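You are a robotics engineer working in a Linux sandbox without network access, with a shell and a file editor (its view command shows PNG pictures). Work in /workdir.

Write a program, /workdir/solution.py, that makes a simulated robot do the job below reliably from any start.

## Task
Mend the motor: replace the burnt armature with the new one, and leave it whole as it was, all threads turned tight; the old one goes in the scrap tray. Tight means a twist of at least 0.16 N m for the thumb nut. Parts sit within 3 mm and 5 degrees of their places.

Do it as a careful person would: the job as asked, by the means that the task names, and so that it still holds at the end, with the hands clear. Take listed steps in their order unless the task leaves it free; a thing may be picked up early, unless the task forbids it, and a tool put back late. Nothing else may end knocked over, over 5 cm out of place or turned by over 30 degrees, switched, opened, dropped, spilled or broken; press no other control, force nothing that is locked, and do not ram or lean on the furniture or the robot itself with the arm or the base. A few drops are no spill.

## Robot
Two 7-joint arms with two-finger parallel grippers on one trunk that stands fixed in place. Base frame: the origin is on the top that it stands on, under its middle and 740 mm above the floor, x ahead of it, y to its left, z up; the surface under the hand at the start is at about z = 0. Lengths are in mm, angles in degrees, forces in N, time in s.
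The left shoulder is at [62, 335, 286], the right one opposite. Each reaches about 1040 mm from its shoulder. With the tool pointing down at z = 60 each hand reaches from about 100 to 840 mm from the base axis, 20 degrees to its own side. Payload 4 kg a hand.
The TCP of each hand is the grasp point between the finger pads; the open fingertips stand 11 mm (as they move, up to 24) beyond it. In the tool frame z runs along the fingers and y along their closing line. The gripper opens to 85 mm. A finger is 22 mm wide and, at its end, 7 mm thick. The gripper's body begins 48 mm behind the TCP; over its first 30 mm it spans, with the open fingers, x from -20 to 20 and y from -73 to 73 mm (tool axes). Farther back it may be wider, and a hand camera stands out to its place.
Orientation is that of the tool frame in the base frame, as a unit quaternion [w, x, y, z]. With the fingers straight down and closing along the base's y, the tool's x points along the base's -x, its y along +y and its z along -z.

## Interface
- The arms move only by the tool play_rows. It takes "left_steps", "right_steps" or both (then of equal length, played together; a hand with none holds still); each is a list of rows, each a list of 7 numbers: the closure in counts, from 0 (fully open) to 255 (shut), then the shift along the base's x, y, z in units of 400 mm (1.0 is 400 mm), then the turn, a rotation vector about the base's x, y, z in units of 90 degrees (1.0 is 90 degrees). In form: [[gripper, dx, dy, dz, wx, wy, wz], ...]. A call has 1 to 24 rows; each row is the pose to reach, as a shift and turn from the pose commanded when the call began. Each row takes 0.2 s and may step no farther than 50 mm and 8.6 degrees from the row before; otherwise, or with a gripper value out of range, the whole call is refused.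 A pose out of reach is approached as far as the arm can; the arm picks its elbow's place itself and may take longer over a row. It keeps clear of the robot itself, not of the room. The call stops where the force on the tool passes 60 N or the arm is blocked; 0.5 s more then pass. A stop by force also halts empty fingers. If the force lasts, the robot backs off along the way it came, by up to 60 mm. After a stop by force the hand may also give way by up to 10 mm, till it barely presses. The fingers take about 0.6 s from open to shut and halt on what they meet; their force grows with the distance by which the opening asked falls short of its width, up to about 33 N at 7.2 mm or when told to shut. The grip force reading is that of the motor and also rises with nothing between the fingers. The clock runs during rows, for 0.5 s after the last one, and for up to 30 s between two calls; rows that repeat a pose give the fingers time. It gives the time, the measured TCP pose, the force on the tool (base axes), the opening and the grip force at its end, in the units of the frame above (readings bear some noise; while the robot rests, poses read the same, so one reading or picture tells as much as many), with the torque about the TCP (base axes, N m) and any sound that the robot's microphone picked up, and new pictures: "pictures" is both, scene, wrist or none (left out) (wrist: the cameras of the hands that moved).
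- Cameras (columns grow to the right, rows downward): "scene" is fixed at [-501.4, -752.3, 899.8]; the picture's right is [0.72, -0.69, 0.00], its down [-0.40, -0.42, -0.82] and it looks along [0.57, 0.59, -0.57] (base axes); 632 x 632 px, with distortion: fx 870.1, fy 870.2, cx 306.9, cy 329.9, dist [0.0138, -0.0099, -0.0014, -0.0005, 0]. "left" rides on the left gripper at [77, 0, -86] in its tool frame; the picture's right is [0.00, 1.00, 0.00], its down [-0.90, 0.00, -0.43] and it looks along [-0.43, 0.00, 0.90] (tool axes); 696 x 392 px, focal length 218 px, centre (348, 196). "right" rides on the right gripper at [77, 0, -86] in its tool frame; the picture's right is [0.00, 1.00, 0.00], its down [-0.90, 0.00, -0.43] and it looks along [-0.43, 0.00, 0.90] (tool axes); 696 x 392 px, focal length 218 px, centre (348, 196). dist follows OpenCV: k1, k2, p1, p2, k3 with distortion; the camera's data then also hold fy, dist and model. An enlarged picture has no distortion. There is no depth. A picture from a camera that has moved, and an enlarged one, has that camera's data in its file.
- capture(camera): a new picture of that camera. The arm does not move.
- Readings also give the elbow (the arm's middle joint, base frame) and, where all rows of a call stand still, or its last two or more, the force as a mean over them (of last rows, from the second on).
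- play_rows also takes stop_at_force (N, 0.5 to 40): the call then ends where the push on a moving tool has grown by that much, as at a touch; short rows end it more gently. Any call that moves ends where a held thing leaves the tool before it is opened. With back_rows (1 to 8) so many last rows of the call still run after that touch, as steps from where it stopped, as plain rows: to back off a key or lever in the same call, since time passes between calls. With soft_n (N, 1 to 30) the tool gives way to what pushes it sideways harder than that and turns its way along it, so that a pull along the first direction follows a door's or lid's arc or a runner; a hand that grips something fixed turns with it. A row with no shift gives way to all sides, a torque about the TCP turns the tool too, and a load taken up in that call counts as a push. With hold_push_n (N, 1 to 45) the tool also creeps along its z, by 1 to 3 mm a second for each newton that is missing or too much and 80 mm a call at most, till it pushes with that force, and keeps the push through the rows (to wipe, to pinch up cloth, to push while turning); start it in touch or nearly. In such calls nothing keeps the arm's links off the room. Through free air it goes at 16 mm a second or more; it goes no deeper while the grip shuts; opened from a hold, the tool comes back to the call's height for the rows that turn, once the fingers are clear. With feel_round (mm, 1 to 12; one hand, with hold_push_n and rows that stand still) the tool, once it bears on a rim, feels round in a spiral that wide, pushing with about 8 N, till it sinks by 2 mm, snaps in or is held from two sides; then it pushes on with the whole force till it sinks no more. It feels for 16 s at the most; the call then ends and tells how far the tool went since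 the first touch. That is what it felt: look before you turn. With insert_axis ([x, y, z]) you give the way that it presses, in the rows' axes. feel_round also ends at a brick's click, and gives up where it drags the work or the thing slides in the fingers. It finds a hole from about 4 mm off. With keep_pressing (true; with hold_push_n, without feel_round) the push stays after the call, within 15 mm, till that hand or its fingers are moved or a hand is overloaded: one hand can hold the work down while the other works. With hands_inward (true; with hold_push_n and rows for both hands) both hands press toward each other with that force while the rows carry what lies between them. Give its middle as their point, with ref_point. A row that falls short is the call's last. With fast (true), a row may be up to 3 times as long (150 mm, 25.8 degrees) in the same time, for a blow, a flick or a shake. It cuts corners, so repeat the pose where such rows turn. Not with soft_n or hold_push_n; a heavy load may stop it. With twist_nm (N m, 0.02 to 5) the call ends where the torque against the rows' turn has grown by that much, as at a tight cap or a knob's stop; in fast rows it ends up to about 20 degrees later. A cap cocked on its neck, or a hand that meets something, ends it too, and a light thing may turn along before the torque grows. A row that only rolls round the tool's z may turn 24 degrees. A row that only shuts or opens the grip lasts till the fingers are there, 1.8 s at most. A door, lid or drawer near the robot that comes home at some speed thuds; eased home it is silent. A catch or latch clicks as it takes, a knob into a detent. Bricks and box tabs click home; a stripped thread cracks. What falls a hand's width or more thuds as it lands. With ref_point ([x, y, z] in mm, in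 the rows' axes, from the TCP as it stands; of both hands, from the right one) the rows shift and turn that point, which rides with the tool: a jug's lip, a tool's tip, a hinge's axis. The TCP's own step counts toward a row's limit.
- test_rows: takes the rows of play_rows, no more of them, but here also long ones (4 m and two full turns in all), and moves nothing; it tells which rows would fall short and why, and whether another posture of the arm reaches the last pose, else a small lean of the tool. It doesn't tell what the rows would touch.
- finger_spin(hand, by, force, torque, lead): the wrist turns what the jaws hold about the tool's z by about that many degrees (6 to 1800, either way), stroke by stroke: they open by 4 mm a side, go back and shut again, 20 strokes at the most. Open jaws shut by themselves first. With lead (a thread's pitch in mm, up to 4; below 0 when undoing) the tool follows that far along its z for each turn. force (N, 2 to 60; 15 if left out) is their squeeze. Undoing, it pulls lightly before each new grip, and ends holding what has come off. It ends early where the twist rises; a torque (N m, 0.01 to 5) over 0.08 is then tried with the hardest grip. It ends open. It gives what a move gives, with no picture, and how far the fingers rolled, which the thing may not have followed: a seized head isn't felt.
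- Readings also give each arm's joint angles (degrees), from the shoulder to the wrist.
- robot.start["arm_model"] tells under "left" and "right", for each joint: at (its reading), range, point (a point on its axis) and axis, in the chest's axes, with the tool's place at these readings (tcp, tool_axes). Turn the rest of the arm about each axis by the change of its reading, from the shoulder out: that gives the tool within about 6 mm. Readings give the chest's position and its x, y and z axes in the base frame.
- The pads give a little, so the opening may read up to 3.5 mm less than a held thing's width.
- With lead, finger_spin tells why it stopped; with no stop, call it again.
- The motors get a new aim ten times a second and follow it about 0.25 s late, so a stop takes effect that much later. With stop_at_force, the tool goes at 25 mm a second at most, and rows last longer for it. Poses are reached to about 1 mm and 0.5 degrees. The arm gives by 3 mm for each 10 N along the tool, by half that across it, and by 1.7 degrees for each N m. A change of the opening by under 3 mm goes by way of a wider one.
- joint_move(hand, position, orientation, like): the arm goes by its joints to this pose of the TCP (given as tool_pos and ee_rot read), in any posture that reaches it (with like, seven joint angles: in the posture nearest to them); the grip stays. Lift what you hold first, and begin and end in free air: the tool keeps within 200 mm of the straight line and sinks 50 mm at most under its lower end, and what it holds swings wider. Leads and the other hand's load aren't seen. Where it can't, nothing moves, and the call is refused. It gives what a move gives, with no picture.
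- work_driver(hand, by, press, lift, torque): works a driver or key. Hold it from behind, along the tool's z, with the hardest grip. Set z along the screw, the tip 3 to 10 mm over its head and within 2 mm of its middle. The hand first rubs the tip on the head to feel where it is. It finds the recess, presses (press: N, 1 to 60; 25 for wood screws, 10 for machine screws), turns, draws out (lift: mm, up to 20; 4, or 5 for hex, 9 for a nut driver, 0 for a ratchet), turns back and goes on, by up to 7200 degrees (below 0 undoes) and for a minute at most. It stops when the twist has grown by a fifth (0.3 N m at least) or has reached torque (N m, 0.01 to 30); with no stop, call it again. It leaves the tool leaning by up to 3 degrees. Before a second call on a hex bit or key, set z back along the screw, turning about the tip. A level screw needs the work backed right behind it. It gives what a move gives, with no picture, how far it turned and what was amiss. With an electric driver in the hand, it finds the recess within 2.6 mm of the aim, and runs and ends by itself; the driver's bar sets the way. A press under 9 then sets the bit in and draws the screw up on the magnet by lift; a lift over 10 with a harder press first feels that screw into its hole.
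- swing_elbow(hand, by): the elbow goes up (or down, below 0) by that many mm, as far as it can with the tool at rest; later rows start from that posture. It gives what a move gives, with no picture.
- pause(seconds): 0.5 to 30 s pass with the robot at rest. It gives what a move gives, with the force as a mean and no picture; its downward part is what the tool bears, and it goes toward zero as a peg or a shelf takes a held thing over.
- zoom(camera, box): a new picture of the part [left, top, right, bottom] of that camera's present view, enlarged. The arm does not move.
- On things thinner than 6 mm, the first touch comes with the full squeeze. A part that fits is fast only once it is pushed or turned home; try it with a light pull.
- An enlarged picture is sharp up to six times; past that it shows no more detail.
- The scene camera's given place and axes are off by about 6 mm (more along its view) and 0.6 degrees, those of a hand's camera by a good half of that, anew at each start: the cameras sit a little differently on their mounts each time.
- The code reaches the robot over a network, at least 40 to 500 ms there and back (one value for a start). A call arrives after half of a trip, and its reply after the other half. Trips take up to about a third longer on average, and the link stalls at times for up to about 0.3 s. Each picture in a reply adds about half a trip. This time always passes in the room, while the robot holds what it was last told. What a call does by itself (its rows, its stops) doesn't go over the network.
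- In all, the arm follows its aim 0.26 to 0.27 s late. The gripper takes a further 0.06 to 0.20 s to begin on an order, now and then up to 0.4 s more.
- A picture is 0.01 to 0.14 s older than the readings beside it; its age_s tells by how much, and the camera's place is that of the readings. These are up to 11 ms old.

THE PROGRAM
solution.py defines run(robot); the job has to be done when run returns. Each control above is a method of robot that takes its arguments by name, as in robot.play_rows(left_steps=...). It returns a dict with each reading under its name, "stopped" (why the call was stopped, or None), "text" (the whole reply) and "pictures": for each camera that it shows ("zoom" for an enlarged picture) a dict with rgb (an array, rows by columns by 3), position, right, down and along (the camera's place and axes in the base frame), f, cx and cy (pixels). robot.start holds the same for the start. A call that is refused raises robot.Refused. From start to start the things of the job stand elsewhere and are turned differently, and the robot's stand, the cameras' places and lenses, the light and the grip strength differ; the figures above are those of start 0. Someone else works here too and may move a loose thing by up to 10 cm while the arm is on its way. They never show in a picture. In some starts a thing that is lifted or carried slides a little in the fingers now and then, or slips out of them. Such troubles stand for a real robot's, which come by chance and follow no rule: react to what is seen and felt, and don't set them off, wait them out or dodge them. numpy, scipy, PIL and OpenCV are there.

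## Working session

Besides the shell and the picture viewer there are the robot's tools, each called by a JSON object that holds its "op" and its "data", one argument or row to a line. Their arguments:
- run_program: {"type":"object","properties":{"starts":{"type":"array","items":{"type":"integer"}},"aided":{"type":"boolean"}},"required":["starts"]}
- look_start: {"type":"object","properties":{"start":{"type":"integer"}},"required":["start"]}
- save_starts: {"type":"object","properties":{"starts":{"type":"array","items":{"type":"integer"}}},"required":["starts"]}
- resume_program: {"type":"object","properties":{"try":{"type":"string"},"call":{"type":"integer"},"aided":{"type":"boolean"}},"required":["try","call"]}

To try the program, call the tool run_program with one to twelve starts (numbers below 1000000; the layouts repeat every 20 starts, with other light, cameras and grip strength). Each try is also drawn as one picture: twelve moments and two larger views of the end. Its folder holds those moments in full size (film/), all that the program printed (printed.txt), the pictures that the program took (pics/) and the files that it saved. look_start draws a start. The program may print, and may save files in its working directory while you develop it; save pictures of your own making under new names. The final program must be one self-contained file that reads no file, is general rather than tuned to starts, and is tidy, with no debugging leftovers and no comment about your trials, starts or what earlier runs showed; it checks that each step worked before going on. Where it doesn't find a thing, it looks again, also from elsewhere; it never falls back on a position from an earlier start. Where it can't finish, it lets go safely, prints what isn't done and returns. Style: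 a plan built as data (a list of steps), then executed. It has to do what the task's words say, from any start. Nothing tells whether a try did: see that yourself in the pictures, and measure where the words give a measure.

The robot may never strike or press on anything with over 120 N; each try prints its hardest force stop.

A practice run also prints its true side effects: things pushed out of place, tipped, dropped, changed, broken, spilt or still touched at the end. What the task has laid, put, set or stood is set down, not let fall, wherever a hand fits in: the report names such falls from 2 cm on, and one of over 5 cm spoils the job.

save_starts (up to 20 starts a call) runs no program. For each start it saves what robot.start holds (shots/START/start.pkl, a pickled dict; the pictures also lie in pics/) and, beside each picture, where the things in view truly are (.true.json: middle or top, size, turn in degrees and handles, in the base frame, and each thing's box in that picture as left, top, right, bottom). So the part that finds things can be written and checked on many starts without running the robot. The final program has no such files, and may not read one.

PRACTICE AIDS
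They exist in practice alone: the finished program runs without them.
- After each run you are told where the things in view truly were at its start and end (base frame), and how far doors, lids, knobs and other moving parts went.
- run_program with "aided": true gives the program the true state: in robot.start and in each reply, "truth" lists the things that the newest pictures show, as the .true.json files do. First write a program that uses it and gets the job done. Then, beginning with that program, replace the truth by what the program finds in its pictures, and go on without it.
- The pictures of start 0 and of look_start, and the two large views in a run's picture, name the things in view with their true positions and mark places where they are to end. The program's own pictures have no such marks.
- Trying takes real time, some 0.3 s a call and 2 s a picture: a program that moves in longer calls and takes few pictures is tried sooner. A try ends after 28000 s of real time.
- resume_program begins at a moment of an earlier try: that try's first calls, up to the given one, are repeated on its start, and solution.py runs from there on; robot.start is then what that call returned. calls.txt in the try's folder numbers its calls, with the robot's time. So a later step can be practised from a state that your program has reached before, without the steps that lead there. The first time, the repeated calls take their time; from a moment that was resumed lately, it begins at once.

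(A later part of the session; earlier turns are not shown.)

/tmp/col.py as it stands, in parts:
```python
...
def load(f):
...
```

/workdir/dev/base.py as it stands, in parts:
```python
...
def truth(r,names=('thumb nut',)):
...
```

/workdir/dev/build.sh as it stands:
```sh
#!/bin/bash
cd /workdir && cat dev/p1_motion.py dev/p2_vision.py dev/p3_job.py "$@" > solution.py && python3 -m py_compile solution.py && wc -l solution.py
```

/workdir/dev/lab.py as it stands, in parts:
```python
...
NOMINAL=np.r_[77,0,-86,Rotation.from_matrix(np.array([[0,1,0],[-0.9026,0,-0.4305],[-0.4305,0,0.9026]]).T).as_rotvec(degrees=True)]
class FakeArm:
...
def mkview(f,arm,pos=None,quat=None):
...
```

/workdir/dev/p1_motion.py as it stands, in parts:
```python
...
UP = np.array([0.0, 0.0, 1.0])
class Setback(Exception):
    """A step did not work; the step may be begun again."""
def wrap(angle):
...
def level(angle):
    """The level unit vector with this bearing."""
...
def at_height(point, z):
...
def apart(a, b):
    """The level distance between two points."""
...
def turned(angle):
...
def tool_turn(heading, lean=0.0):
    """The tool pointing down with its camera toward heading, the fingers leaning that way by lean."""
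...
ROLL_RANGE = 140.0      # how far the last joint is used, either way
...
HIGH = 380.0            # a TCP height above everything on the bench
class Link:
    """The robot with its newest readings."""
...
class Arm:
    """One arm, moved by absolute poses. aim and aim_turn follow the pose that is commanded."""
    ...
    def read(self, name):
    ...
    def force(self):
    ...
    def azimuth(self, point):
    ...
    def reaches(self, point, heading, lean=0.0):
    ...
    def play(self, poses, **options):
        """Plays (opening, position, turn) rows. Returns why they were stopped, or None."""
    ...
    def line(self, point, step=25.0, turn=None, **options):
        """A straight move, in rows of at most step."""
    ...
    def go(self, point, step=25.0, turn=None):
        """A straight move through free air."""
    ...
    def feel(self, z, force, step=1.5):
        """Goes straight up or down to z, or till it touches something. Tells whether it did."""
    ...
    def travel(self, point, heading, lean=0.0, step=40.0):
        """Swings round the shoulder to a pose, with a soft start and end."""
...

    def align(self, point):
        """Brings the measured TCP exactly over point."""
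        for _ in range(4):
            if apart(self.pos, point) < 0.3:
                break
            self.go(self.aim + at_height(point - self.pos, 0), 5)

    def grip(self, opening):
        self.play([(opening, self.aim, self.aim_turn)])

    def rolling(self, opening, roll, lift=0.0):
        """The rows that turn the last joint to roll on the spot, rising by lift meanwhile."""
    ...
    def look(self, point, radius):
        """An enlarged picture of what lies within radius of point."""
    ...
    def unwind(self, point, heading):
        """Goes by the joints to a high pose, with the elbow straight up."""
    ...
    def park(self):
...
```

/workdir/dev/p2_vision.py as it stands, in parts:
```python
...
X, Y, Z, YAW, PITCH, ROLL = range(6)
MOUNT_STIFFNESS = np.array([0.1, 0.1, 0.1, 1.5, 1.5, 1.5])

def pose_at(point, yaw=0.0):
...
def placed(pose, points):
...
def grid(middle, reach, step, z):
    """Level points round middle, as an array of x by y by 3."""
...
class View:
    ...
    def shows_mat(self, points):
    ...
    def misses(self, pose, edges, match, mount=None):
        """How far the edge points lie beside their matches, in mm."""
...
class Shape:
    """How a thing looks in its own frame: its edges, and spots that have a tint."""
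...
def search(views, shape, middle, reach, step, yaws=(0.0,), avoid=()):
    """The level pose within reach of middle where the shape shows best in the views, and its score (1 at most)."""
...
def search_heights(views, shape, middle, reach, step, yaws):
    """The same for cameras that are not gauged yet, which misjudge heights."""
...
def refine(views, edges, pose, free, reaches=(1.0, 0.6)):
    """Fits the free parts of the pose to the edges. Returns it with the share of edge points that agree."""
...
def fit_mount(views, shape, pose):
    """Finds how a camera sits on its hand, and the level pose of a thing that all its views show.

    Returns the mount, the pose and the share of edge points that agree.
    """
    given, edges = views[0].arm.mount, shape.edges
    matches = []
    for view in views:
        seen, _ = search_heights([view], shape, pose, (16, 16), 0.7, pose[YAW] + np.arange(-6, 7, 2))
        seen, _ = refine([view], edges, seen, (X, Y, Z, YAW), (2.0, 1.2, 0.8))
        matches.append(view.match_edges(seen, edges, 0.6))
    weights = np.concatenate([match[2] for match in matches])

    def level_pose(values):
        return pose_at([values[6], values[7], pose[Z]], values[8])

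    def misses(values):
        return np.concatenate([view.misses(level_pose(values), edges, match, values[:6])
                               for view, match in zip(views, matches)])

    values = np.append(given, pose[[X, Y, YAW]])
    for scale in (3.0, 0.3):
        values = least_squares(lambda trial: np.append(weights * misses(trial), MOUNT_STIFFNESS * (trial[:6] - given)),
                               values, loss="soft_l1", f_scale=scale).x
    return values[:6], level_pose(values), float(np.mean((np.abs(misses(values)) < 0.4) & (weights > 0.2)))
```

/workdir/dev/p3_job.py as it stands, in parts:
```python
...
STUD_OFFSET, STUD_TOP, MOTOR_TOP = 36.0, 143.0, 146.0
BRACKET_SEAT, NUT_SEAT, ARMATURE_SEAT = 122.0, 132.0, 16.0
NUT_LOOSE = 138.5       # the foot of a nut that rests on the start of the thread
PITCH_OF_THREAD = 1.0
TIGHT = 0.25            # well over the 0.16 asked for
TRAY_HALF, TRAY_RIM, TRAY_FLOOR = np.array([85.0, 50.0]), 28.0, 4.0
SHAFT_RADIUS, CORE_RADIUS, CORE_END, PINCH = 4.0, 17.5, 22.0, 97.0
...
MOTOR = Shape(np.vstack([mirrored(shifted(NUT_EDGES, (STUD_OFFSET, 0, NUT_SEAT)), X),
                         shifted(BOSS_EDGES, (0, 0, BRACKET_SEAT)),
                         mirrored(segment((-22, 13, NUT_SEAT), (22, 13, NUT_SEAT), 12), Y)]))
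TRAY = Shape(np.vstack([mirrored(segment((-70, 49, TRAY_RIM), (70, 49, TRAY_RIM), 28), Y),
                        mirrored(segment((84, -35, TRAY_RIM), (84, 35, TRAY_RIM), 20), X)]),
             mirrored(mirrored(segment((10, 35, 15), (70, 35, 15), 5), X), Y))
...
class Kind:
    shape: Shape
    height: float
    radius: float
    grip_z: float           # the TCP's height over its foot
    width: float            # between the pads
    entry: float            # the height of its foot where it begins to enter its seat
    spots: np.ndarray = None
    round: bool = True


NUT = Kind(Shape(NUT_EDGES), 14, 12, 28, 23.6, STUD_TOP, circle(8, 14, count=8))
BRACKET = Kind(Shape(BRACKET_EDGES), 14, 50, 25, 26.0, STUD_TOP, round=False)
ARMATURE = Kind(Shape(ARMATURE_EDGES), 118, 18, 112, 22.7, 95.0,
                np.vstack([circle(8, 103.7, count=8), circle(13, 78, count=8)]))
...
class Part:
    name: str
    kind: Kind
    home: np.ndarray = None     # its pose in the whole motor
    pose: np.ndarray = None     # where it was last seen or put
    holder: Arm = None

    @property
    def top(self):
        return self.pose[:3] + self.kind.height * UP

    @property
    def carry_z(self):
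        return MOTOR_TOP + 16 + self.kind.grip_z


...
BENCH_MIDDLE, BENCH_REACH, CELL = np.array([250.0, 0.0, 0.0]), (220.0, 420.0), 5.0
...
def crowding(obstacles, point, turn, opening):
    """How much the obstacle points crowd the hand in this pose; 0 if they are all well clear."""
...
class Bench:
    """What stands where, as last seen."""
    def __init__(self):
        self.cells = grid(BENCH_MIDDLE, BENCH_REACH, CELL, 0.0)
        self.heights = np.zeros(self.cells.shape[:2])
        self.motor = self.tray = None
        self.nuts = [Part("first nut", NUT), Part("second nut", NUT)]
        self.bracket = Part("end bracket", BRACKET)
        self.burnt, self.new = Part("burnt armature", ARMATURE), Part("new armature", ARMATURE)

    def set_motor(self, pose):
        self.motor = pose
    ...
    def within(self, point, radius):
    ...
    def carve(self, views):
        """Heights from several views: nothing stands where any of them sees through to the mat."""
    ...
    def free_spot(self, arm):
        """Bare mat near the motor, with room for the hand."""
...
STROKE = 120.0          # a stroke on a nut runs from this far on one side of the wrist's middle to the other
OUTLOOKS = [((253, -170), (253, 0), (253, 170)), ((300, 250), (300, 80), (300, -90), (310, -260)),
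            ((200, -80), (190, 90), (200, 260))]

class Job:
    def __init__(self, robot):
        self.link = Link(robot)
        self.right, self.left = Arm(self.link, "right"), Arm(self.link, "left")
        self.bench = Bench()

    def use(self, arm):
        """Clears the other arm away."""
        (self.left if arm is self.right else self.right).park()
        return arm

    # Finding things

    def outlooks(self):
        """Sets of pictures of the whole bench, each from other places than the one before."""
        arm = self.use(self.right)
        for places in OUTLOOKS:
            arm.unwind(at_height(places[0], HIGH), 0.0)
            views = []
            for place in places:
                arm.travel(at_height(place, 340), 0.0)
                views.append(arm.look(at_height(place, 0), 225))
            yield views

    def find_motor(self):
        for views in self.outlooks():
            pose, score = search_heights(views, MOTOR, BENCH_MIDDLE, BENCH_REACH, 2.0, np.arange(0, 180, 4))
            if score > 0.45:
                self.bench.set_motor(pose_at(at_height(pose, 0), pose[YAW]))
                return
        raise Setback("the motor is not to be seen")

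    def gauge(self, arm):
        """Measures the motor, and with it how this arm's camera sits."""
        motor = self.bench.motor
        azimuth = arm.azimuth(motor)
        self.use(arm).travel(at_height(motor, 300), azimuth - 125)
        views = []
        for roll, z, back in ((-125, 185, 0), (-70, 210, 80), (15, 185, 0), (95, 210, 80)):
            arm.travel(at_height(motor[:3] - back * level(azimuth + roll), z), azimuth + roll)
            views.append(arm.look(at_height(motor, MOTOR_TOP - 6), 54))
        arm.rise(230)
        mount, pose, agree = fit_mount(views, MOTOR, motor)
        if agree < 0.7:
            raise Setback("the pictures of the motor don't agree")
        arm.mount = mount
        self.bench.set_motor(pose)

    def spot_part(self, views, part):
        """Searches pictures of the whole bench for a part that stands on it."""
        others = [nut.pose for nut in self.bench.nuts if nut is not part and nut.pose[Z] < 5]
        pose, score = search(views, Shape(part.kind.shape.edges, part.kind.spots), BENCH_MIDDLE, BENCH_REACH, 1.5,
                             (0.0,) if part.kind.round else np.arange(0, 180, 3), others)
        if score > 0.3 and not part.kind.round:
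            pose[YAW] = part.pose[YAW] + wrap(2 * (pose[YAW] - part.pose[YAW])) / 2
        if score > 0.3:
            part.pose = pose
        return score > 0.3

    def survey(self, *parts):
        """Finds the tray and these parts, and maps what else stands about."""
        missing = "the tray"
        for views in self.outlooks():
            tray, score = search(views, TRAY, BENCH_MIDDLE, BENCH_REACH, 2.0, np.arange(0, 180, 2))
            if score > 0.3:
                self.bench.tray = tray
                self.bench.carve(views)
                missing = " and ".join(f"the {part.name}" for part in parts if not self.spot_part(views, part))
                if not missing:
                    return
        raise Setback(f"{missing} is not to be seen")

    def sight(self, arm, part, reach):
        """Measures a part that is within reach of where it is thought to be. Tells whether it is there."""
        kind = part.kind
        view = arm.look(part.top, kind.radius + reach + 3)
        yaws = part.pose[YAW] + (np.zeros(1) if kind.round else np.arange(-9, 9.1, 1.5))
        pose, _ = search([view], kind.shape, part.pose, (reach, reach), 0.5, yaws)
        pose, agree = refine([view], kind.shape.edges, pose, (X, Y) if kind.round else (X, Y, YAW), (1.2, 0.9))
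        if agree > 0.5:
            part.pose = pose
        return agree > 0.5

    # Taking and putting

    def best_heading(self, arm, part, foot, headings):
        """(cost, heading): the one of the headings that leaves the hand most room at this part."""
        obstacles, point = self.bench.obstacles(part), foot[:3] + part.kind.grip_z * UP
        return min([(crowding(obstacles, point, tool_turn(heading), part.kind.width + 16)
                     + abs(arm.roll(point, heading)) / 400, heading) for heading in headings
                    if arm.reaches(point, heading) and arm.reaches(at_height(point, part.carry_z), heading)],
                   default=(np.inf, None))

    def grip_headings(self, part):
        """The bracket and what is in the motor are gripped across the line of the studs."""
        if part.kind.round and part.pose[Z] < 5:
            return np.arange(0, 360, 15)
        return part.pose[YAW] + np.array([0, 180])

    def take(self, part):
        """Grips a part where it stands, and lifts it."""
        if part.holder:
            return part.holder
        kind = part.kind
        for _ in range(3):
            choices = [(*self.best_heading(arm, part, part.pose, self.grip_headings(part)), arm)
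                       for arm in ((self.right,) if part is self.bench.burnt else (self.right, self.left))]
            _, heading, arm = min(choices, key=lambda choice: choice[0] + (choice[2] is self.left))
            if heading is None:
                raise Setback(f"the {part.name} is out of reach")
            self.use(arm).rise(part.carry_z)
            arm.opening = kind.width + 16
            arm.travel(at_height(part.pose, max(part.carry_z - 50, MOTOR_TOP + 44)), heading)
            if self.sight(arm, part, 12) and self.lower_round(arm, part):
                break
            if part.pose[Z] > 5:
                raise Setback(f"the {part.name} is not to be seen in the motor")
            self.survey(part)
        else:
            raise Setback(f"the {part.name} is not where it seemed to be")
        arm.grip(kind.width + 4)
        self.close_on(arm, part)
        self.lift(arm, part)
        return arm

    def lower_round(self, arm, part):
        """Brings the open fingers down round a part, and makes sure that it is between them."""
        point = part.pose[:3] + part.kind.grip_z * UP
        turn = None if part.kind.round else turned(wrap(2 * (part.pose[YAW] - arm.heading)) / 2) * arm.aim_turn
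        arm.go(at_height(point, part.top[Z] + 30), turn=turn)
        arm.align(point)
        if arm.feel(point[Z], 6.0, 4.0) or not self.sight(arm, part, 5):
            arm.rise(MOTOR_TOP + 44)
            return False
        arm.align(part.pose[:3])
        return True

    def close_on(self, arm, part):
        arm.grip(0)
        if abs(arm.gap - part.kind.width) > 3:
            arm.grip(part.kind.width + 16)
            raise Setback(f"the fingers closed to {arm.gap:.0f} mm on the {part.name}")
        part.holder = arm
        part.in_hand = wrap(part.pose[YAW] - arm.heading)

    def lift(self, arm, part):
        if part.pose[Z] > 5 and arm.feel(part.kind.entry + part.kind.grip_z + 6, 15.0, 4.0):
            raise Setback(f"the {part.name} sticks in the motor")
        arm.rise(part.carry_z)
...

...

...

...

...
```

```bash
cd /workdir && cat >> dev/lab.py <<'E'
def runviews(d):
    rec=pickle.load(open(d+'/views.pkl','rb')); fs=sorted(glob.glob(d+'/pics/*_zoom.png')); out=[]
    for (n,side,pos,q,mount),f in zip(rec,fs):
        A=FakeArm(side); A.mount=mount; v=mkview(f,A,pos,q); v.n=n; v.file=f; out.append(v)
    return out
np.set_printoptions(precision=2,suppress=True,linewidth=170)
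E
cat > /tmp/c5.py <<'E'
import sys; sys.path.insert(0,'/workdir/dev')
from lab import *
for d in ('runs/016_start32','runs/016_start33'):
    V=runviews(d); print(len(V),len(glob.glob(d+'/pics/*_zoom.png')))
    for name,idx in (('L',range(3,7)),('R',range(7,11)),('R+far',[0,1,2,7,8,9,10])):
        vs=[V[i] for i in idx]; A=FakeArm(); A.mount=vs[0].arm.mount.copy(); old=[v.arm for v in vs]
        for v in vs: v.arm=A
        A.mount,p,ag=fit_mount(vs,MOTOR,pose_at([202,-59,0],91))
        print(name,A.mount-NOMINAL,p[:4],'%.2f'%ag)
        print('     ',' '.join(str(refine([v],MOTOR.edges,p,(X,Y,Z,YAW),(2,1,.6))[0][:4]-p[:4]) for v in vs))
        for v,a in zip(vs,old): v.arm=a
E
python3 /tmp/c5.py; awk '$1>=22 && $1<=34' runs/016_start32/log.txt | grep -E "play|joint" | cut -c1-200
```

```text
45 45
L [ 1.8   1.3  -1.41  0.47  0.45  0.4 ] [199.96 -59.92   0.    89.81] 0.90
      [-0.18  0.06 -0.02 -0.02] [ 0.18 -0.01  0.66 -0.11] [-0.06  0.08  0.04  0.22] [ 0.07 -0.11  0.26 -0.16]
R [-4.52  2.84  2.58  0.21 -0.6   0.85] [200.14 -60.04   0.    89.26] 0.80
      [ 0.11  0.08 -0.5   0.24] [-0.07  0.14 -0.12  0.06] [ 0.03 -0.44 -0.12 -0.51] [-0.13  0.19 -0.49  0.2 ]
R+far [-5.14  1.16  2.35 -0.13  0.15  0.39] [200.1  -60.04   0.    89.91] 0.61
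      [ 0.31 -0.36  0.38 -0.1 ] [-0.3   0.7  -0.97  0.11] [ 0.39  0.89  1.28 -0.16] [-0.35  0.26 -1.15  0.1 ] [-0.02  0.36  0.11  0.07] [ 0.42 -0.83 -0.52 -0.53] [-0.17 -0.01 -0.19  0.27]
40 40
L [-1.18  2.02 -2.45 -0.03  0.34 -0.18] [199.97 -59.94   0.    90.02] 0.89
      [-0.08  0.03 -0.13 -0.12] [ 0.1  -0.06 -0.17  0.06] [ 0.03 -0.07  0.35  0.17] [ 0.06 -0.1   0.45 -0.1 ]
R [ 3.06 -1.51 -8.32  0.15  0.09 -0.08] [199.87 -59.85   0.    89.8 ] 0.90
      [-0.09  0.04 -0.36  0.23] [ 0.03  0.09  0.19 -0.18] [0.01 0.02 0.22 0.08] [ 0.01  0.08 -0.14 -0.15]
R+far [ 2.98 -1.25 -8.09  0.23  0.03 -0.2 ] [199.9  -59.85   0.    89.89] 0.75
      [-0.23  0.58 -0.77  0.18] [-0.48 -0.2  -1.36  0.33] [ 0.04  0.01  0.23 -0.08] [-0.25  0.04 -0.63  0.22] [-0.05  0.16 -0.04 -0.17] [ 0.07 -0.1  -0.07  0.06] [ 0.02 -0.02 -0.32 -0.2 ]
  22   64.6     play_ l 1  [133.9, -92.9, 229.9] F [-0.7, 0.7, -0.4] T [-0.01, 0.03, 0.0] gap 85.2 0.0 J [80.0, 20.0, -0.0, 96.0, 0.0, 63.0, -106.0]  
  23   67.0     play_ l 4  [135.0, -92.9, 381.5] F [-0.1, -0.2, -0.7] T [0.04, -0.01, -0.02] gap 85.2 0.0 J [79.0, 16.0, -1.0, 74.0, 0.0, 90.0, -106.0]  
  24   73.5     joint l 0  [463.2, 400.9, 379.9] F [-0.4, -0.2, 0.0] T [0.0, 0.02, -0.01] gap 85.2 0.1 J [-9.0, 13.0, 2.0, 78.0, -1.0, 89.0, 1.0]  
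  25   78.1     play_ r 18  [199.7, -59.2, 299.5] F [-0.1, -0.1, -0.1] T [-0.05, 0.03, -0.03] gap 85.1 0.1 J [40.0, 2.0, -23.0, 107.0, 1.0, 72.0, -126.0]  
  26   79.9     play_ r 4  [199.3, -60.5, 184.6] F [-0.7, -0.2, 0.2] T [0.01, 0.0, 0.02] gap 85.1 0.0 J [42.0, 11.0, -23.0, 121.0, 6.0, 49.0, -131.0]  
  28   83.7     play_ r 10  [121.1, -49.7, 210.4] F [-0.1, -0.2, -0.5] T [0.0, -0.01, -0.03] gap 85.1 0.1 J [44.0, 7.0, -36.0, 120.0, 5.0, 54.0, -90.0]  
  30   88.4     play_ r 15  [201.1, -59.3, 186.0] F [0.1, -0.7, 0.8] T [0.01, -0.01, 0.02] gap 85.1 0.0 J [23.0, 15.0, -47.0, 120.0, 14.0, 51.0, -0.0]  
  32   92.9     play_ r 14  [274.8, -90.2, 209.6] F [-0.4, 0.0, 0.3] T [0.02, -0.03, -0.02] gap 85.1 0.1 J [-5.0, 22.0, -69.0, 115.0, 24.0, 59.0, 83.0]  
  34   94.8     play_ r 1  [273.6, -91.6, 230.0] F [-0.3, -1.1, -0.3] T [0.03, 0.01, -0.03] gap 85.1 0.1 J [-8.0, 20.0, -72.0, 113.0, 21.0, 62.0, 85.0]  
```

```bash
cd /workdir
python3 - <<'E'
s=open('dev/p1_motion.py').read()
a=s.index('    def align(self'); b=s.index('    def grip(self')
s=s[:a]+'''    def align(self, point, within=0.45):
        """Brings the measured TCP over point. The joints stick, so small errors are taken by halves."""
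        for _ in range(5):
            miss = apart(self.pos, point)
            if miss < within:
                break
            self.go(self.aim + at_height(point - self.pos, 0) * max(0.5, 1 - 0.5 / miss), 5)
        self.aim = at_height(self.pos, self.aim[2])

'''+s[b:]
open('dev/p1_motion.py','w').write(s)

s=open('dev/p2_vision.py').read()
s=s.replace('MOUNT_STIFFNESS = np.array([0.1, 0.1, 0.1, 1.5, 1.5, 1.5])','MOUNT_STIFFNESS = np.array([0.4, 0.4, 0.4, 6, 6, 6])     # how far the given place of a camera is trusted')
s=s.replace('''    values = np.append(given, pose[[X, Y, YAW]])
    for scale in (3.0, 0.3):
        values = least_squares(lambda trial: np.append(weights * misses(trial), MOUNT_STIFFNESS * (trial[:6] - given)),
                               values, loss="soft_l1", f_scale=scale).x
    return values[:6], level_pose(values), float(np.mean((np.abs(misses(values)) < 0.4) & (weights > 0.2)))
''','''    values = least_squares(lambda trial: np.append(weights * misses(trial), MOUNT_STIFFNESS * (trial[:6] - given)),
                           np.append(given, pose[[X, Y, YAW]])).x
    return values[:6], level_pose(values), float(np.mean((np.abs(misses(values)) < 0.6) & (weights > 0.2)))
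''')
open('dev/p2_vision.py','w').write(s)

s=open('dev/p3_job.py').read()
a=s.index('class Job:')
s=s[:a]+'''class Job:
    def __init__(self, robot):
        self.link = Link(robot)
        self.right, self.left = Arm(self.link, "right"), Arm(self.link, "left")
        self.bench = Bench()

    def use(self, arm):
        """Clears the other arm away."""
        (self.left if arm is self.right else self.right).park()
        return arm

    # Finding things

    def outlooks(self):
        """Sets of pictures of the whole bench, each from other places than the one before."""
        arm = self.use(self.right)
        for places in OUTLOOKS:
            arm.unwind(at_height(places[0], HIGH), 0.0)
            views = []
            for place in places:
                arm.travel(at_height(place, 340), 0.0)
                views.append(arm.look(at_height(place, 0), 225))
            yield views

    def find_motor(self):
        for views in self.outlooks():
            pose, score = search_heights(views, MOTOR, BENCH_MIDDLE, BENCH_REACH, 2.0, np.arange(0, 180, 4))
            if score > 0.45:
                self.bench.set_motor(pose_at(at_height(pose, 0), pose[YAW]))
                return
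        raise Setback("the motor is not to be seen")

    def gauge(self, arm):
        """Measures the motor, and with it how this arm's camera sits."""
        motor, views = self.bench.motor, []
        self.use(arm).rise(300)
        for roll, z, back in ((-125, 310, 100), (-90, 185, 0), (-35, 210, 60), (30, 185, 0), (100, 300, 90)):
            heading = arm.azimuth(motor) + roll
            arm.travel(at_height(motor[:3] - back * level(heading), z), heading)
            views.append(arm.look(at_height(motor, MOTOR_TOP - 6), 56))
        mount, pose, agree = fit_mount(views, MOTOR, motor)
        if agree < 0.7:
            raise Setback("the pictures of the motor don't agree")
        arm.mount = mount
        self.bench.set_motor(pose)

    def spot_part(self, views, part):
        """Searches pictures of the whole bench for a part that stands on it."""
        kind = part.kind
        others = [nut.pose for nut in self.bench.nuts if nut is not part and nut.on_bench]
        pose, score = search(views, Shape(kind.shape.edges, kind.spots), BENCH_MIDDLE, BENCH_REACH, 1.5,
                             (0.0,) if kind.round else np.arange(0, 180, 3), others)
        if score < 0.33:
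            return False
        if not kind.round:
            pose[YAW] = part.pose[YAW] + wrap(2 * (pose[YAW] - part.pose[YAW])) / 2
        part.pose = pose
        return True

    def survey(self, *parts):
        """Finds the tray and these parts, and maps what else stands about."""
        missing = "the tray"
        for views in self.outlooks():
            tray, score = search(views, TRAY, BENCH_MIDDLE, BENCH_REACH, 2.0, np.arange(0, 180, 2))
            if score > 0.4:
                self.bench.tray = tray
                self.bench.carve(views)
                missing = " and ".join(f"the {part.name}" for part in parts if not self.spot_part(views, part))
                if not missing:
                    return
        raise Setback(f"{missing} is not to be seen")

    def sight(self, arm, part, reach):
        """Measures a part that is within reach of where it is thought to be. Tells whether it is there."""
        kind = part.kind
        view = arm.look(part.top, kind.radius + reach + 3)
        yaws = part.pose[YAW] + (np.zeros(1) if kind.round else np.arange(-9, 9.1, 1.5))
        pose, _ = search([view], kind.shape, part.pose, (reach, reach), 0.5, yaws)
        pose, agree = refine([view], kind.shape.edges, pose, (X, Y) if kind.round else (X, Y, YAW), (1.2, 0.9))
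        if agree > 0.55:
            part.pose = pose
        return agree > 0.55

    def tray_in_place(self, arm):
        tray = self.bench.tray
        _, score = search([arm.look(tray[:3], 110)], TRAY, tray, (6, 6), 1.5, tray[YAW] + np.arange(-4, 5, 2))
        return score > 0.25

    # Taking and putting

    def best_heading(self, arm, part, foot, headings):
        """(cost, heading): the one of the headings that leaves the hand most room at this part."""
        obstacles, point = self.bench.obstacles(part), foot[:3] + part.kind.grip_z * UP
        return min([(crowding(obstacles, point, tool_turn(heading), part.kind.width + 16)
                     + abs(arm.roll(point, heading)) / 400, heading) for heading in headings
                    if arm.reaches(point, heading) and arm.reaches(at_height(point, part.carry_z), heading)],
                   default=(np.inf, None))

    def approach(self, part):
        """Brings the better placed hand over a part. What is in the motor is gripped across the studs' line."""
        headings = np.arange(0, 360, 15) if part.kind.round and part.on_bench else part.pose[YAW] + np.array([0, 180])
        choices = [(*self.best_heading(arm, part, part.pose, headings), arm)
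                   for arm in ((self.right,) if part is self.bench.burnt else (self.right, self.left))]
        _, heading, arm = min(choices, key=lambda choice: choice[0] + (choice[2] is self.left))
        if heading is None:
            raise Setback(f"the {part.name} is out of reach")
        self.use(arm).rise(HOVER)
        arm.opening = part.kind.width + 16
        arm.travel(at_height(part.pose, HOVER), heading)
        return arm

    def lower_round(self, arm, part):
        """Brings the open fingers down round a part, looking as it goes. Tells whether it is between them."""
        if not self.sight(arm, part, 12):
            return False
        turn = None if part.kind.round else turned(wrap(2 * (part.pose[YAW] - arm.heading)) / 2) * arm.aim_turn
        arm.go(part.top + 32 * UP, turn=turn)
        arm.align(part.pose[:3], 1.5)
        if not self.sight(arm, part, 4) or arm.feel(part.pose[Z] + part.kind.grip_z, 6.0, 4.0):
            return False
        if not self.sight(arm, part, 4):
            return False
        arm.align(part.pose[:3])
        return True

    def take(self, part):
        """Grips a part where it stands, and lifts it. Returns the arm that holds it."""
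        for _ in range(3):
            if part.holder:
                return part.holder
            arm = self.approach(part)
            if self.lower_round(arm, part):
                arm.grip(part.kind.width + 4)
                arm.grip(0)
                if abs(arm.gap - part.kind.width) > 3:
                    raise Setback(f"the fingers closed to {arm.gap:.0f} mm on the {part.name}")
                self.lift(arm, part)
                return arm
            if not part.on_bench:
                raise Setback(f"the hand did not get to the {part.name}")
            self.survey(part)
        raise Setback(f"the {part.name} is not where it seemed to be")

    def lift(self, arm, part):
        """Lifts the part that the fingers have shut on."""
        part.in_hand, part.below = wrap(part.pose[YAW] - arm.heading), arm.pos[Z] - part.pose[Z]
        start = arm.aim
        if not part.on_bench and arm.feel(part.kind.entry + part.below + 6, 15.0, 4.0):
            arm.feel(start[Z], 6.0, 4.0)
            raise Setback(f"the {part.name} sticks in the motor")
        part.holder = arm
        arm.rise(part.carry_z)
        self.check_hold(part)

    def check_hold(self, part):
        arm = part.holder
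        if arm.gap < part.kind.width - 5:
            part.holder = None
            part.pose = pose_at(at_height(arm.pos, 0), part.pose[YAW])
            raise Setback(f"the {part.name} slipped out of the fingers")

    def carry(self, part, point, heading, lean=0.0):
        part.holder.travel(point, heading, lean)
        self.check_hold(part)

    def sight_in_hand(self, part):
        """Where the foot of a held part is from the TCP."""
        arm = part.holder
        part.pose = pose_at(arm.pos - part.below * UP, arm.heading + part.in_hand)
        if not self.sight(arm, part, 8):
            raise Setback(f"the {part.name} does not sit in the fingers as it should")
        return part.pose[:3] - arm.pos

    def let_go(self, part, pose):
        part.holder.grip(part.kind.width + 12)
        part.holder, part.pose = None, pose

    def lay_aside(self, part):
        """Sets a part down on bare mat."""
        if part.on_bench:
            return self.survey(part)
        arm = self.take(part)
        for _ in range(5):
            spot = self.bench.free_spot(arm)
            _, heading = self.best_heading(arm, part, spot, arm.azimuth(spot) + np.arange(-90, 91, 15))
            self.carry(part, at_height(spot - 50 * level(heading), part.carry_z), heading)
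            if arm.look(spot, 100).shows_mat(grid(spot, (30, 30), 3, 0)).mean() > 0.97:
                break
            self.bench.heights[self.bench.within(spot, 45)] = 120
        else:
            raise Setback("no bare place was found")
        self.carry(part, at_height(spot, part.carry_z), heading)
        arm.go(at_height(spot, part.below + 14))
        self.check_hold(part)
        if not arm.feel(part.below - 8, 3.0) or arm.pos[Z] > part.below + 11:
            raise Setback(f"the {part.name} did not come to rest on the mat")
        self.let_go(part, pose_at(at_height(arm.pos, 0), arm.heading + part.in_hand))
        arm.rise(HOVER)

    def seat(self, part):
        """Puts a part into its place in the motor; a nut comes to rest on the start of its thread."""
        arm, kind = self.take(part), part.kind
        foot_z = NUT_LOOSE if kind is NUT else part.home[Z]
        heading = arm.azimuth(part.home) if kind is NUT else part.home[YAW] - (0 if kind.round else part.in_hand)
        if abs(arm.roll(part.home, heading)) > (90 if kind.round else ROLL_RANGE):
            heading += 180
        self.carry(part, at_height(part.home, part.carry_z), heading)
        offset = self.sight_in_hand(part)
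        twist = turned(0 if kind.round else wrap(2 * (part.home[YAW] - part.pose[YAW])) / 2)
        point = at_height(part.home, foot_z) - twist.apply(offset)
        arm.go(at_height(point, arm.aim[Z]), turn=twist * arm.aim_turn)
        arm.align(point, 1.5)
        if not arm.feel(kind.entry + part.below + 4, 4.0, 4.0):
            arm.align(point)
            arm.feel(point[Z] - 5, kind.push, 1.5 if kind is NUT else 3.0)
        if arm.pos[Z] > point[Z] + 2.5:
            arm.play([(arm.opening, arm.aim, arm.aim_turn)] * 2, hold_push_n=8.0, feel_round=4.0)
        self.check_hold(part)
        if arm.pos[Z] > point[Z] + 2.5:
            raise Setback(f"the {part.name} did not go down to its seat")
        self.let_go(part, pose_at(at_height(part.home, foot_z), part.home[YAW]))
        arm.rise(HOVER, 10)
        if not self.sight(arm, part, 4):
            raise Setback(f"the {part.name} is not to be seen in its seat")

    # The nuts

    def come_to_nut(self, nut, roll):
        """Brings the open fingers round a nut that is on its stud."""
        arm = self.use(self.right)
        arm.rise(HOVER)
        arm.opening = NUT_OPENING
        arm.travel(at_height(nut.home, HOVER), arm.azimuth(nut.home) + roll)
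        if not self.sight(arm, nut, 5):
            raise Setback(f"the {nut.name} is not to be seen on its stud")
        arm.align(nut.home[:3], 1.5)
        if arm.feel(nut.pose[Z] + NUT.grip_z, 6.0, 4.0):
            raise Setback(f"the fingers met something at the {nut.name}")
        arm.align(nut.home[:3])
        return arm

    def regrip(self, arm, nut, roll):
        """Opens the fingers, turns the wrist to roll and grips the nut anew."""
        rows = [(NUT_OPENING, arm.aim, arm.aim_turn), *arm.rolling(NUT_OPENING, roll)]
        if arm.play([*rows, (0, *rows[-1][1:])]) or abs(arm.gap - NUT.width) > 3:
            raise Setback(f"the fingers did not get hold of the {nut.name}")

    def comes_off(self, arm):
        """Tries the gripped nut with a light pull; if it is still on its thread, the hand comes back."""
        start = arm.aim
        arm.go(start + 3 * UP)
        free = arm.force[Z] > -4
        arm.go(start)
        return free

    def unscrew(self, nut):
        """Turns a nut off its thread, and lifts it off the stud."""
        if nut.holder or nut.on_bench:
            return
        arm = self.come_to_nut(nut, -STROKE)
        for _ in range(15):
            self.regrip(arm, nut, -STROKE)
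            rise = min(STROKE_LEAD, NUT_LOOSE - nut.pose[Z])
            if arm.play(arm.rolling(0, STROKE, rise)):
                raise Setback(f"the {nut.name} would not turn")
            nut.pose = pose_at(at_height(nut.home, nut.pose[Z] + rise))
            if nut.pose[Z] > NUT_LOOSE - 1 and self.comes_off(arm):
                return self.lift(arm, nut)
        raise Setback(f"the {nut.name} did not come off")

    def run_down(self, nut):
        """Turns a nut down its stud till it bears on the bracket."""
        arm = self.come_to_nut(nut, STROKE)
        for _ in range(14):
            self.regrip(arm, nut, STROKE)
            sink = min(STROKE_LEAD, nut.pose[Z] - NUT_SEAT)
            if arm.play(arm.rolling(0, -STROKE, -sink), twist_nm=0.15):
                nut.pose = nut.home
                return arm
            nut.pose = pose_at(at_height(nut.home, nut.pose[Z] - sink))
        raise Setback(f"the {nut.name} did not run down")

    def tighten(self, nut):
        """Runs a nut down and turns it on in small steps, reading the twist after each."""
        arm = self.run_down(nut)
        arm.grip(NUT_OPENING)
        arm.align(nut.home[:3], 0.8)
        self.regrip(arm, nut, 60)
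        twists = [0.0]
        while np.mean(twists[-2:]) < TIGHT and (len(twists) < 12 or np.mean(twists[-6:]) < 0.19):
            if arm.roll(arm.aim, arm.heading) < -STROKE:
                raise Setback(f"the {nut.name} did not get tight")
            arm.play([(0, arm.aim, turned(-4) * arm.aim_turn)])
            twists.append(arm.read("torque")[Z])
        arm.grip(NUT_OPENING)
        arm.rise(HOVER)

    # The burnt armature

    def way_into_tray(self, arm, lean):
        """Which way the burnt armature is to point when it lies, and where its tip is to stand."""
        bench, choices = self.bench, []
        obstacles = bench.obstacles(bench.burnt)
        for swing in (0, 180, -12, 12, 168, 192):
            for aside in (0, -8, 8):
                heading = bench.tray[YAW] + swing
                tip = placed(bench.tray, [0, aside, TRAY_FLOOR]) + 57 * level(heading)
                points = [self.laying_point(tip, heading, lean, tilt) for tilt in (lean, 55, 88)]
                if all(arm.reaches(point, heading, lean) for point in (*points, at_height(points[0], bench.burnt.carry_z))):
                    cost = sum(crowding(obstacles, point, tool_turn(heading, lean), ARMATURE.width + 8) for point in points)
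                    choices.append((cost + abs(aside) / 20 + abs(wrap(2 * swing)) / 50
                                    + abs(arm.roll(points[0], heading)) / 200, heading, tip))
        if not choices:
            raise Setback("the tray is out of reach")
        return min(choices, key=lambda choice: choice[0])[1:]

    @staticmethod
    def laying_point(tip, heading, lean, tilt):
        """The TCP while the armature, pinched lightly, tips over by tilt with its end on the floor."""
        sin, cos = np.sin(np.radians(tilt)), np.cos(np.radians(tilt))
        height = max(SHAFT_RADIUS * sin + PINCH * cos, CORE_RADIUS * sin + (PINCH - CORE_END) * cos)
        return tip - PINCH * sin * level(heading) + height * UP - tool_turn(heading, lean).apply([0, 0, ARMATURE.grip_z - PINCH])

    def scrap(self):
        """Lays the burnt armature down in the tray."""
        burnt, lean = self.bench.burnt, 22.0
        arm = self.take(burnt)
        heading, tip = self.way_into_tray(arm, lean)
        start = self.laying_point(tip, heading, lean, lean)
        self.carry(burnt, at_height(start, burnt.carry_z), heading, lean)
        for lift in (45, 12):
            if not self.tray_in_place(arm):
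                self.survey()
                raise Setback("the tray has been moved")
            arm.go(start + lift * UP)
        self.check_hold(burnt)
        if not arm.feel(start[Z] - 10, 2.5, 2.0):
            raise Setback("the floor of the tray was not felt")
        arm.grip(ARMATURE.width - 3.5)
        arm.play([(arm.opening, self.laying_point(tip, heading, lean, tilt), arm.aim_turn)
                  for tilt in np.linspace(lean, 86, 24)], stop_at_force=8.0)
        self.let_go(burnt, pose_at(self.bench.tray))
        arm.go(arm.aim - arm.aim_turn.apply([0, 0, 50]), 10)
        arm.rise(220)

    # The whole

    def recover(self):
        """After a setback: fingers that carry nothing open, and the hands rise clear."""
        for arm in (self.right, self.left):
            held = [part for part in self.bench.parts if part.holder is arm]
            if not held and arm.opening < arm.gap + 5:
                arm.grip(arm.gap + 12)
            arm.rise(held[0].carry_z if held else HOVER, 10)

    def clear(self):
        for arm in (self.right, self.left):
            arm.park()

    def plan(self):
        bench = self.bench
        first, second = bench.nuts
        return [
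            ("find the motor", self.find_motor),
            ("gauge the left camera", self.gauge, self.left),
            ("gauge the right camera", self.gauge, self.right),
            ("find the tray and the new armature", self.survey, bench.new),
            ("unscrew the first nut", self.unscrew, first),
            ("lay the first nut aside", self.lay_aside, first),
            ("unscrew the second nut", self.unscrew, second),
            ("lay the second nut aside", self.lay_aside, second),
            ("lay the end bracket aside", self.lay_aside, bench.bracket),
            ("look over the bench", self.survey, bench.new),
            ("put the burnt armature in the tray", self.scrap),
            ("put the new armature in", self.seat, bench.new),
            ("put the end bracket on", self.seat, bench.bracket),
            ("set the first nut on its stud", self.seat, first),
            ("tighten the first nut", self.tighten, first),
            ("set the second nut on its stud", self.seat, second),
            ("tighten the second nut", self.tighten, second),
            ("take the hands away", self.clear),
        ]


def run(robot):
    job = Job(robot)
    plan = job.plan()
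    for number, (name, step, *arguments) in enumerate(plan):
        for attempt in range(3):
            try:
                if attempt:
                    job.recover()
                step(*arguments)
                break
            except (Setback, robot.Refused) as trouble:
                print(f"{name}: {trouble}")
        else:
            print("Not done:", "; ".join(entry[0] for entry in plan[number:]))
            return
    print("The motor is mended.")
'''
s=s.replace('''    entry: float            # the height of its foot where it begins to enter its seat
''','''    entry: float            # the height of its foot where it begins to enter its seat
    push: float             # what it takes to seat it
''').replace('28, 23.6, STUD_TOP, circle','28, 23.6, STUD_TOP, 4.0, circle').replace('26.0, STUD_TOP, round','26.0, STUD_TOP, 6.0, round').replace('22.7, 95.0,','22.7, 95.0, 10.0,')
s=s.replace('''    holder: Arm = None

''','''    holder: Arm = None
    in_hand: float = 0.0        # its yaw from the holder's heading
    below: float = 0.0          # its foot under the holder's TCP

    @property
    def on_bench(self):
        return not self.holder and self.pose[Z] < 5

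''')
s=s.replace('''ARMATURE), Part("new armature", ARMATURE)
''','''ARMATURE), Part("new armature", ARMATURE)
        self.parts = [*self.nuts, self.bracket, self.burnt, self.new]
''')
s=s.replace('''OUTLOOKS = [''','''STROKE_LEAD = 2 * STROKE / 360 * PITCH_OF_THREAD
NUT_OPENING = NUT.width + 11
HOVER = MOTOR_TOP + 44  # a TCP height at which empty fingers clear the motor
OUTLOOKS = [''')
open('dev/p3_job.py','w').write(s)
E
dev/build.sh dev/hook.py; python3 /tmp/c5.py | grep -E "^(L|R)"; cat > /tmp/c6.py <<'E'
import sys; sys.path.insert(0,'/workdir/dev')
from lab import *
out=[]
for d in sorted(glob.glob('runs/015_*')):
    T=pickle.load(open(d+'/truth.pkl','rb')); M=np.array([t for t in T if t['name']=='end bracket'][0]['centre'])
    log=pickle.load(open(d+'/log.pkl','rb')); fs=sorted(glob.glob(d+'/pics/*_zoom.png'))
    for k in (0,4):
        A=FakeArm(); vs=[mkview(f,A,l[1],l[3]) for f,l in zip(fs[k:k+4],log[k:k+4])]
        m,p,ag=fit_mount(vs,MOTOR,pose_at([M[0]+2,M[1]-3,0],92)); out.append([*(p[:2]-M[:2]),p[3]-90,ag])
print(np.sqrt((np.array(out)**2).mean(0)),np.min(out,0))
E
python3 /tmp/c6.py
```

```text
1090 solution.py
L [ 2.8   1.15 -1.15  0.15  0.22  0.3 ] [199.96 -59.91   0.    89.89] 0.96
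R [-4.51  1.5   2.56 -0.19 -0.18  0.69] [200.16 -60.07   0.    89.54] 0.92
R+far [-5.09  1.06  2.41 -0.15  0.17  0.39] [200.14 -60.04   0.    89.88] 0.74
L [-0.94  2.37 -2.35  0.    0.16 -0.14] [199.97 -59.94   0.    89.96] 0.95
R [ 3.32 -1.77 -8.2   0.    0.09 -0.09] [199.87 -59.85   0.    89.81] 0.96
R+far [ 2.94 -1.3  -8.01  0.23  0.05 -0.19] [199.89 -59.85   0.    89.89] 0.83
[0.1  0.14 0.13 0.96] [-0.16 -0.24 -0.27  0.95]
```

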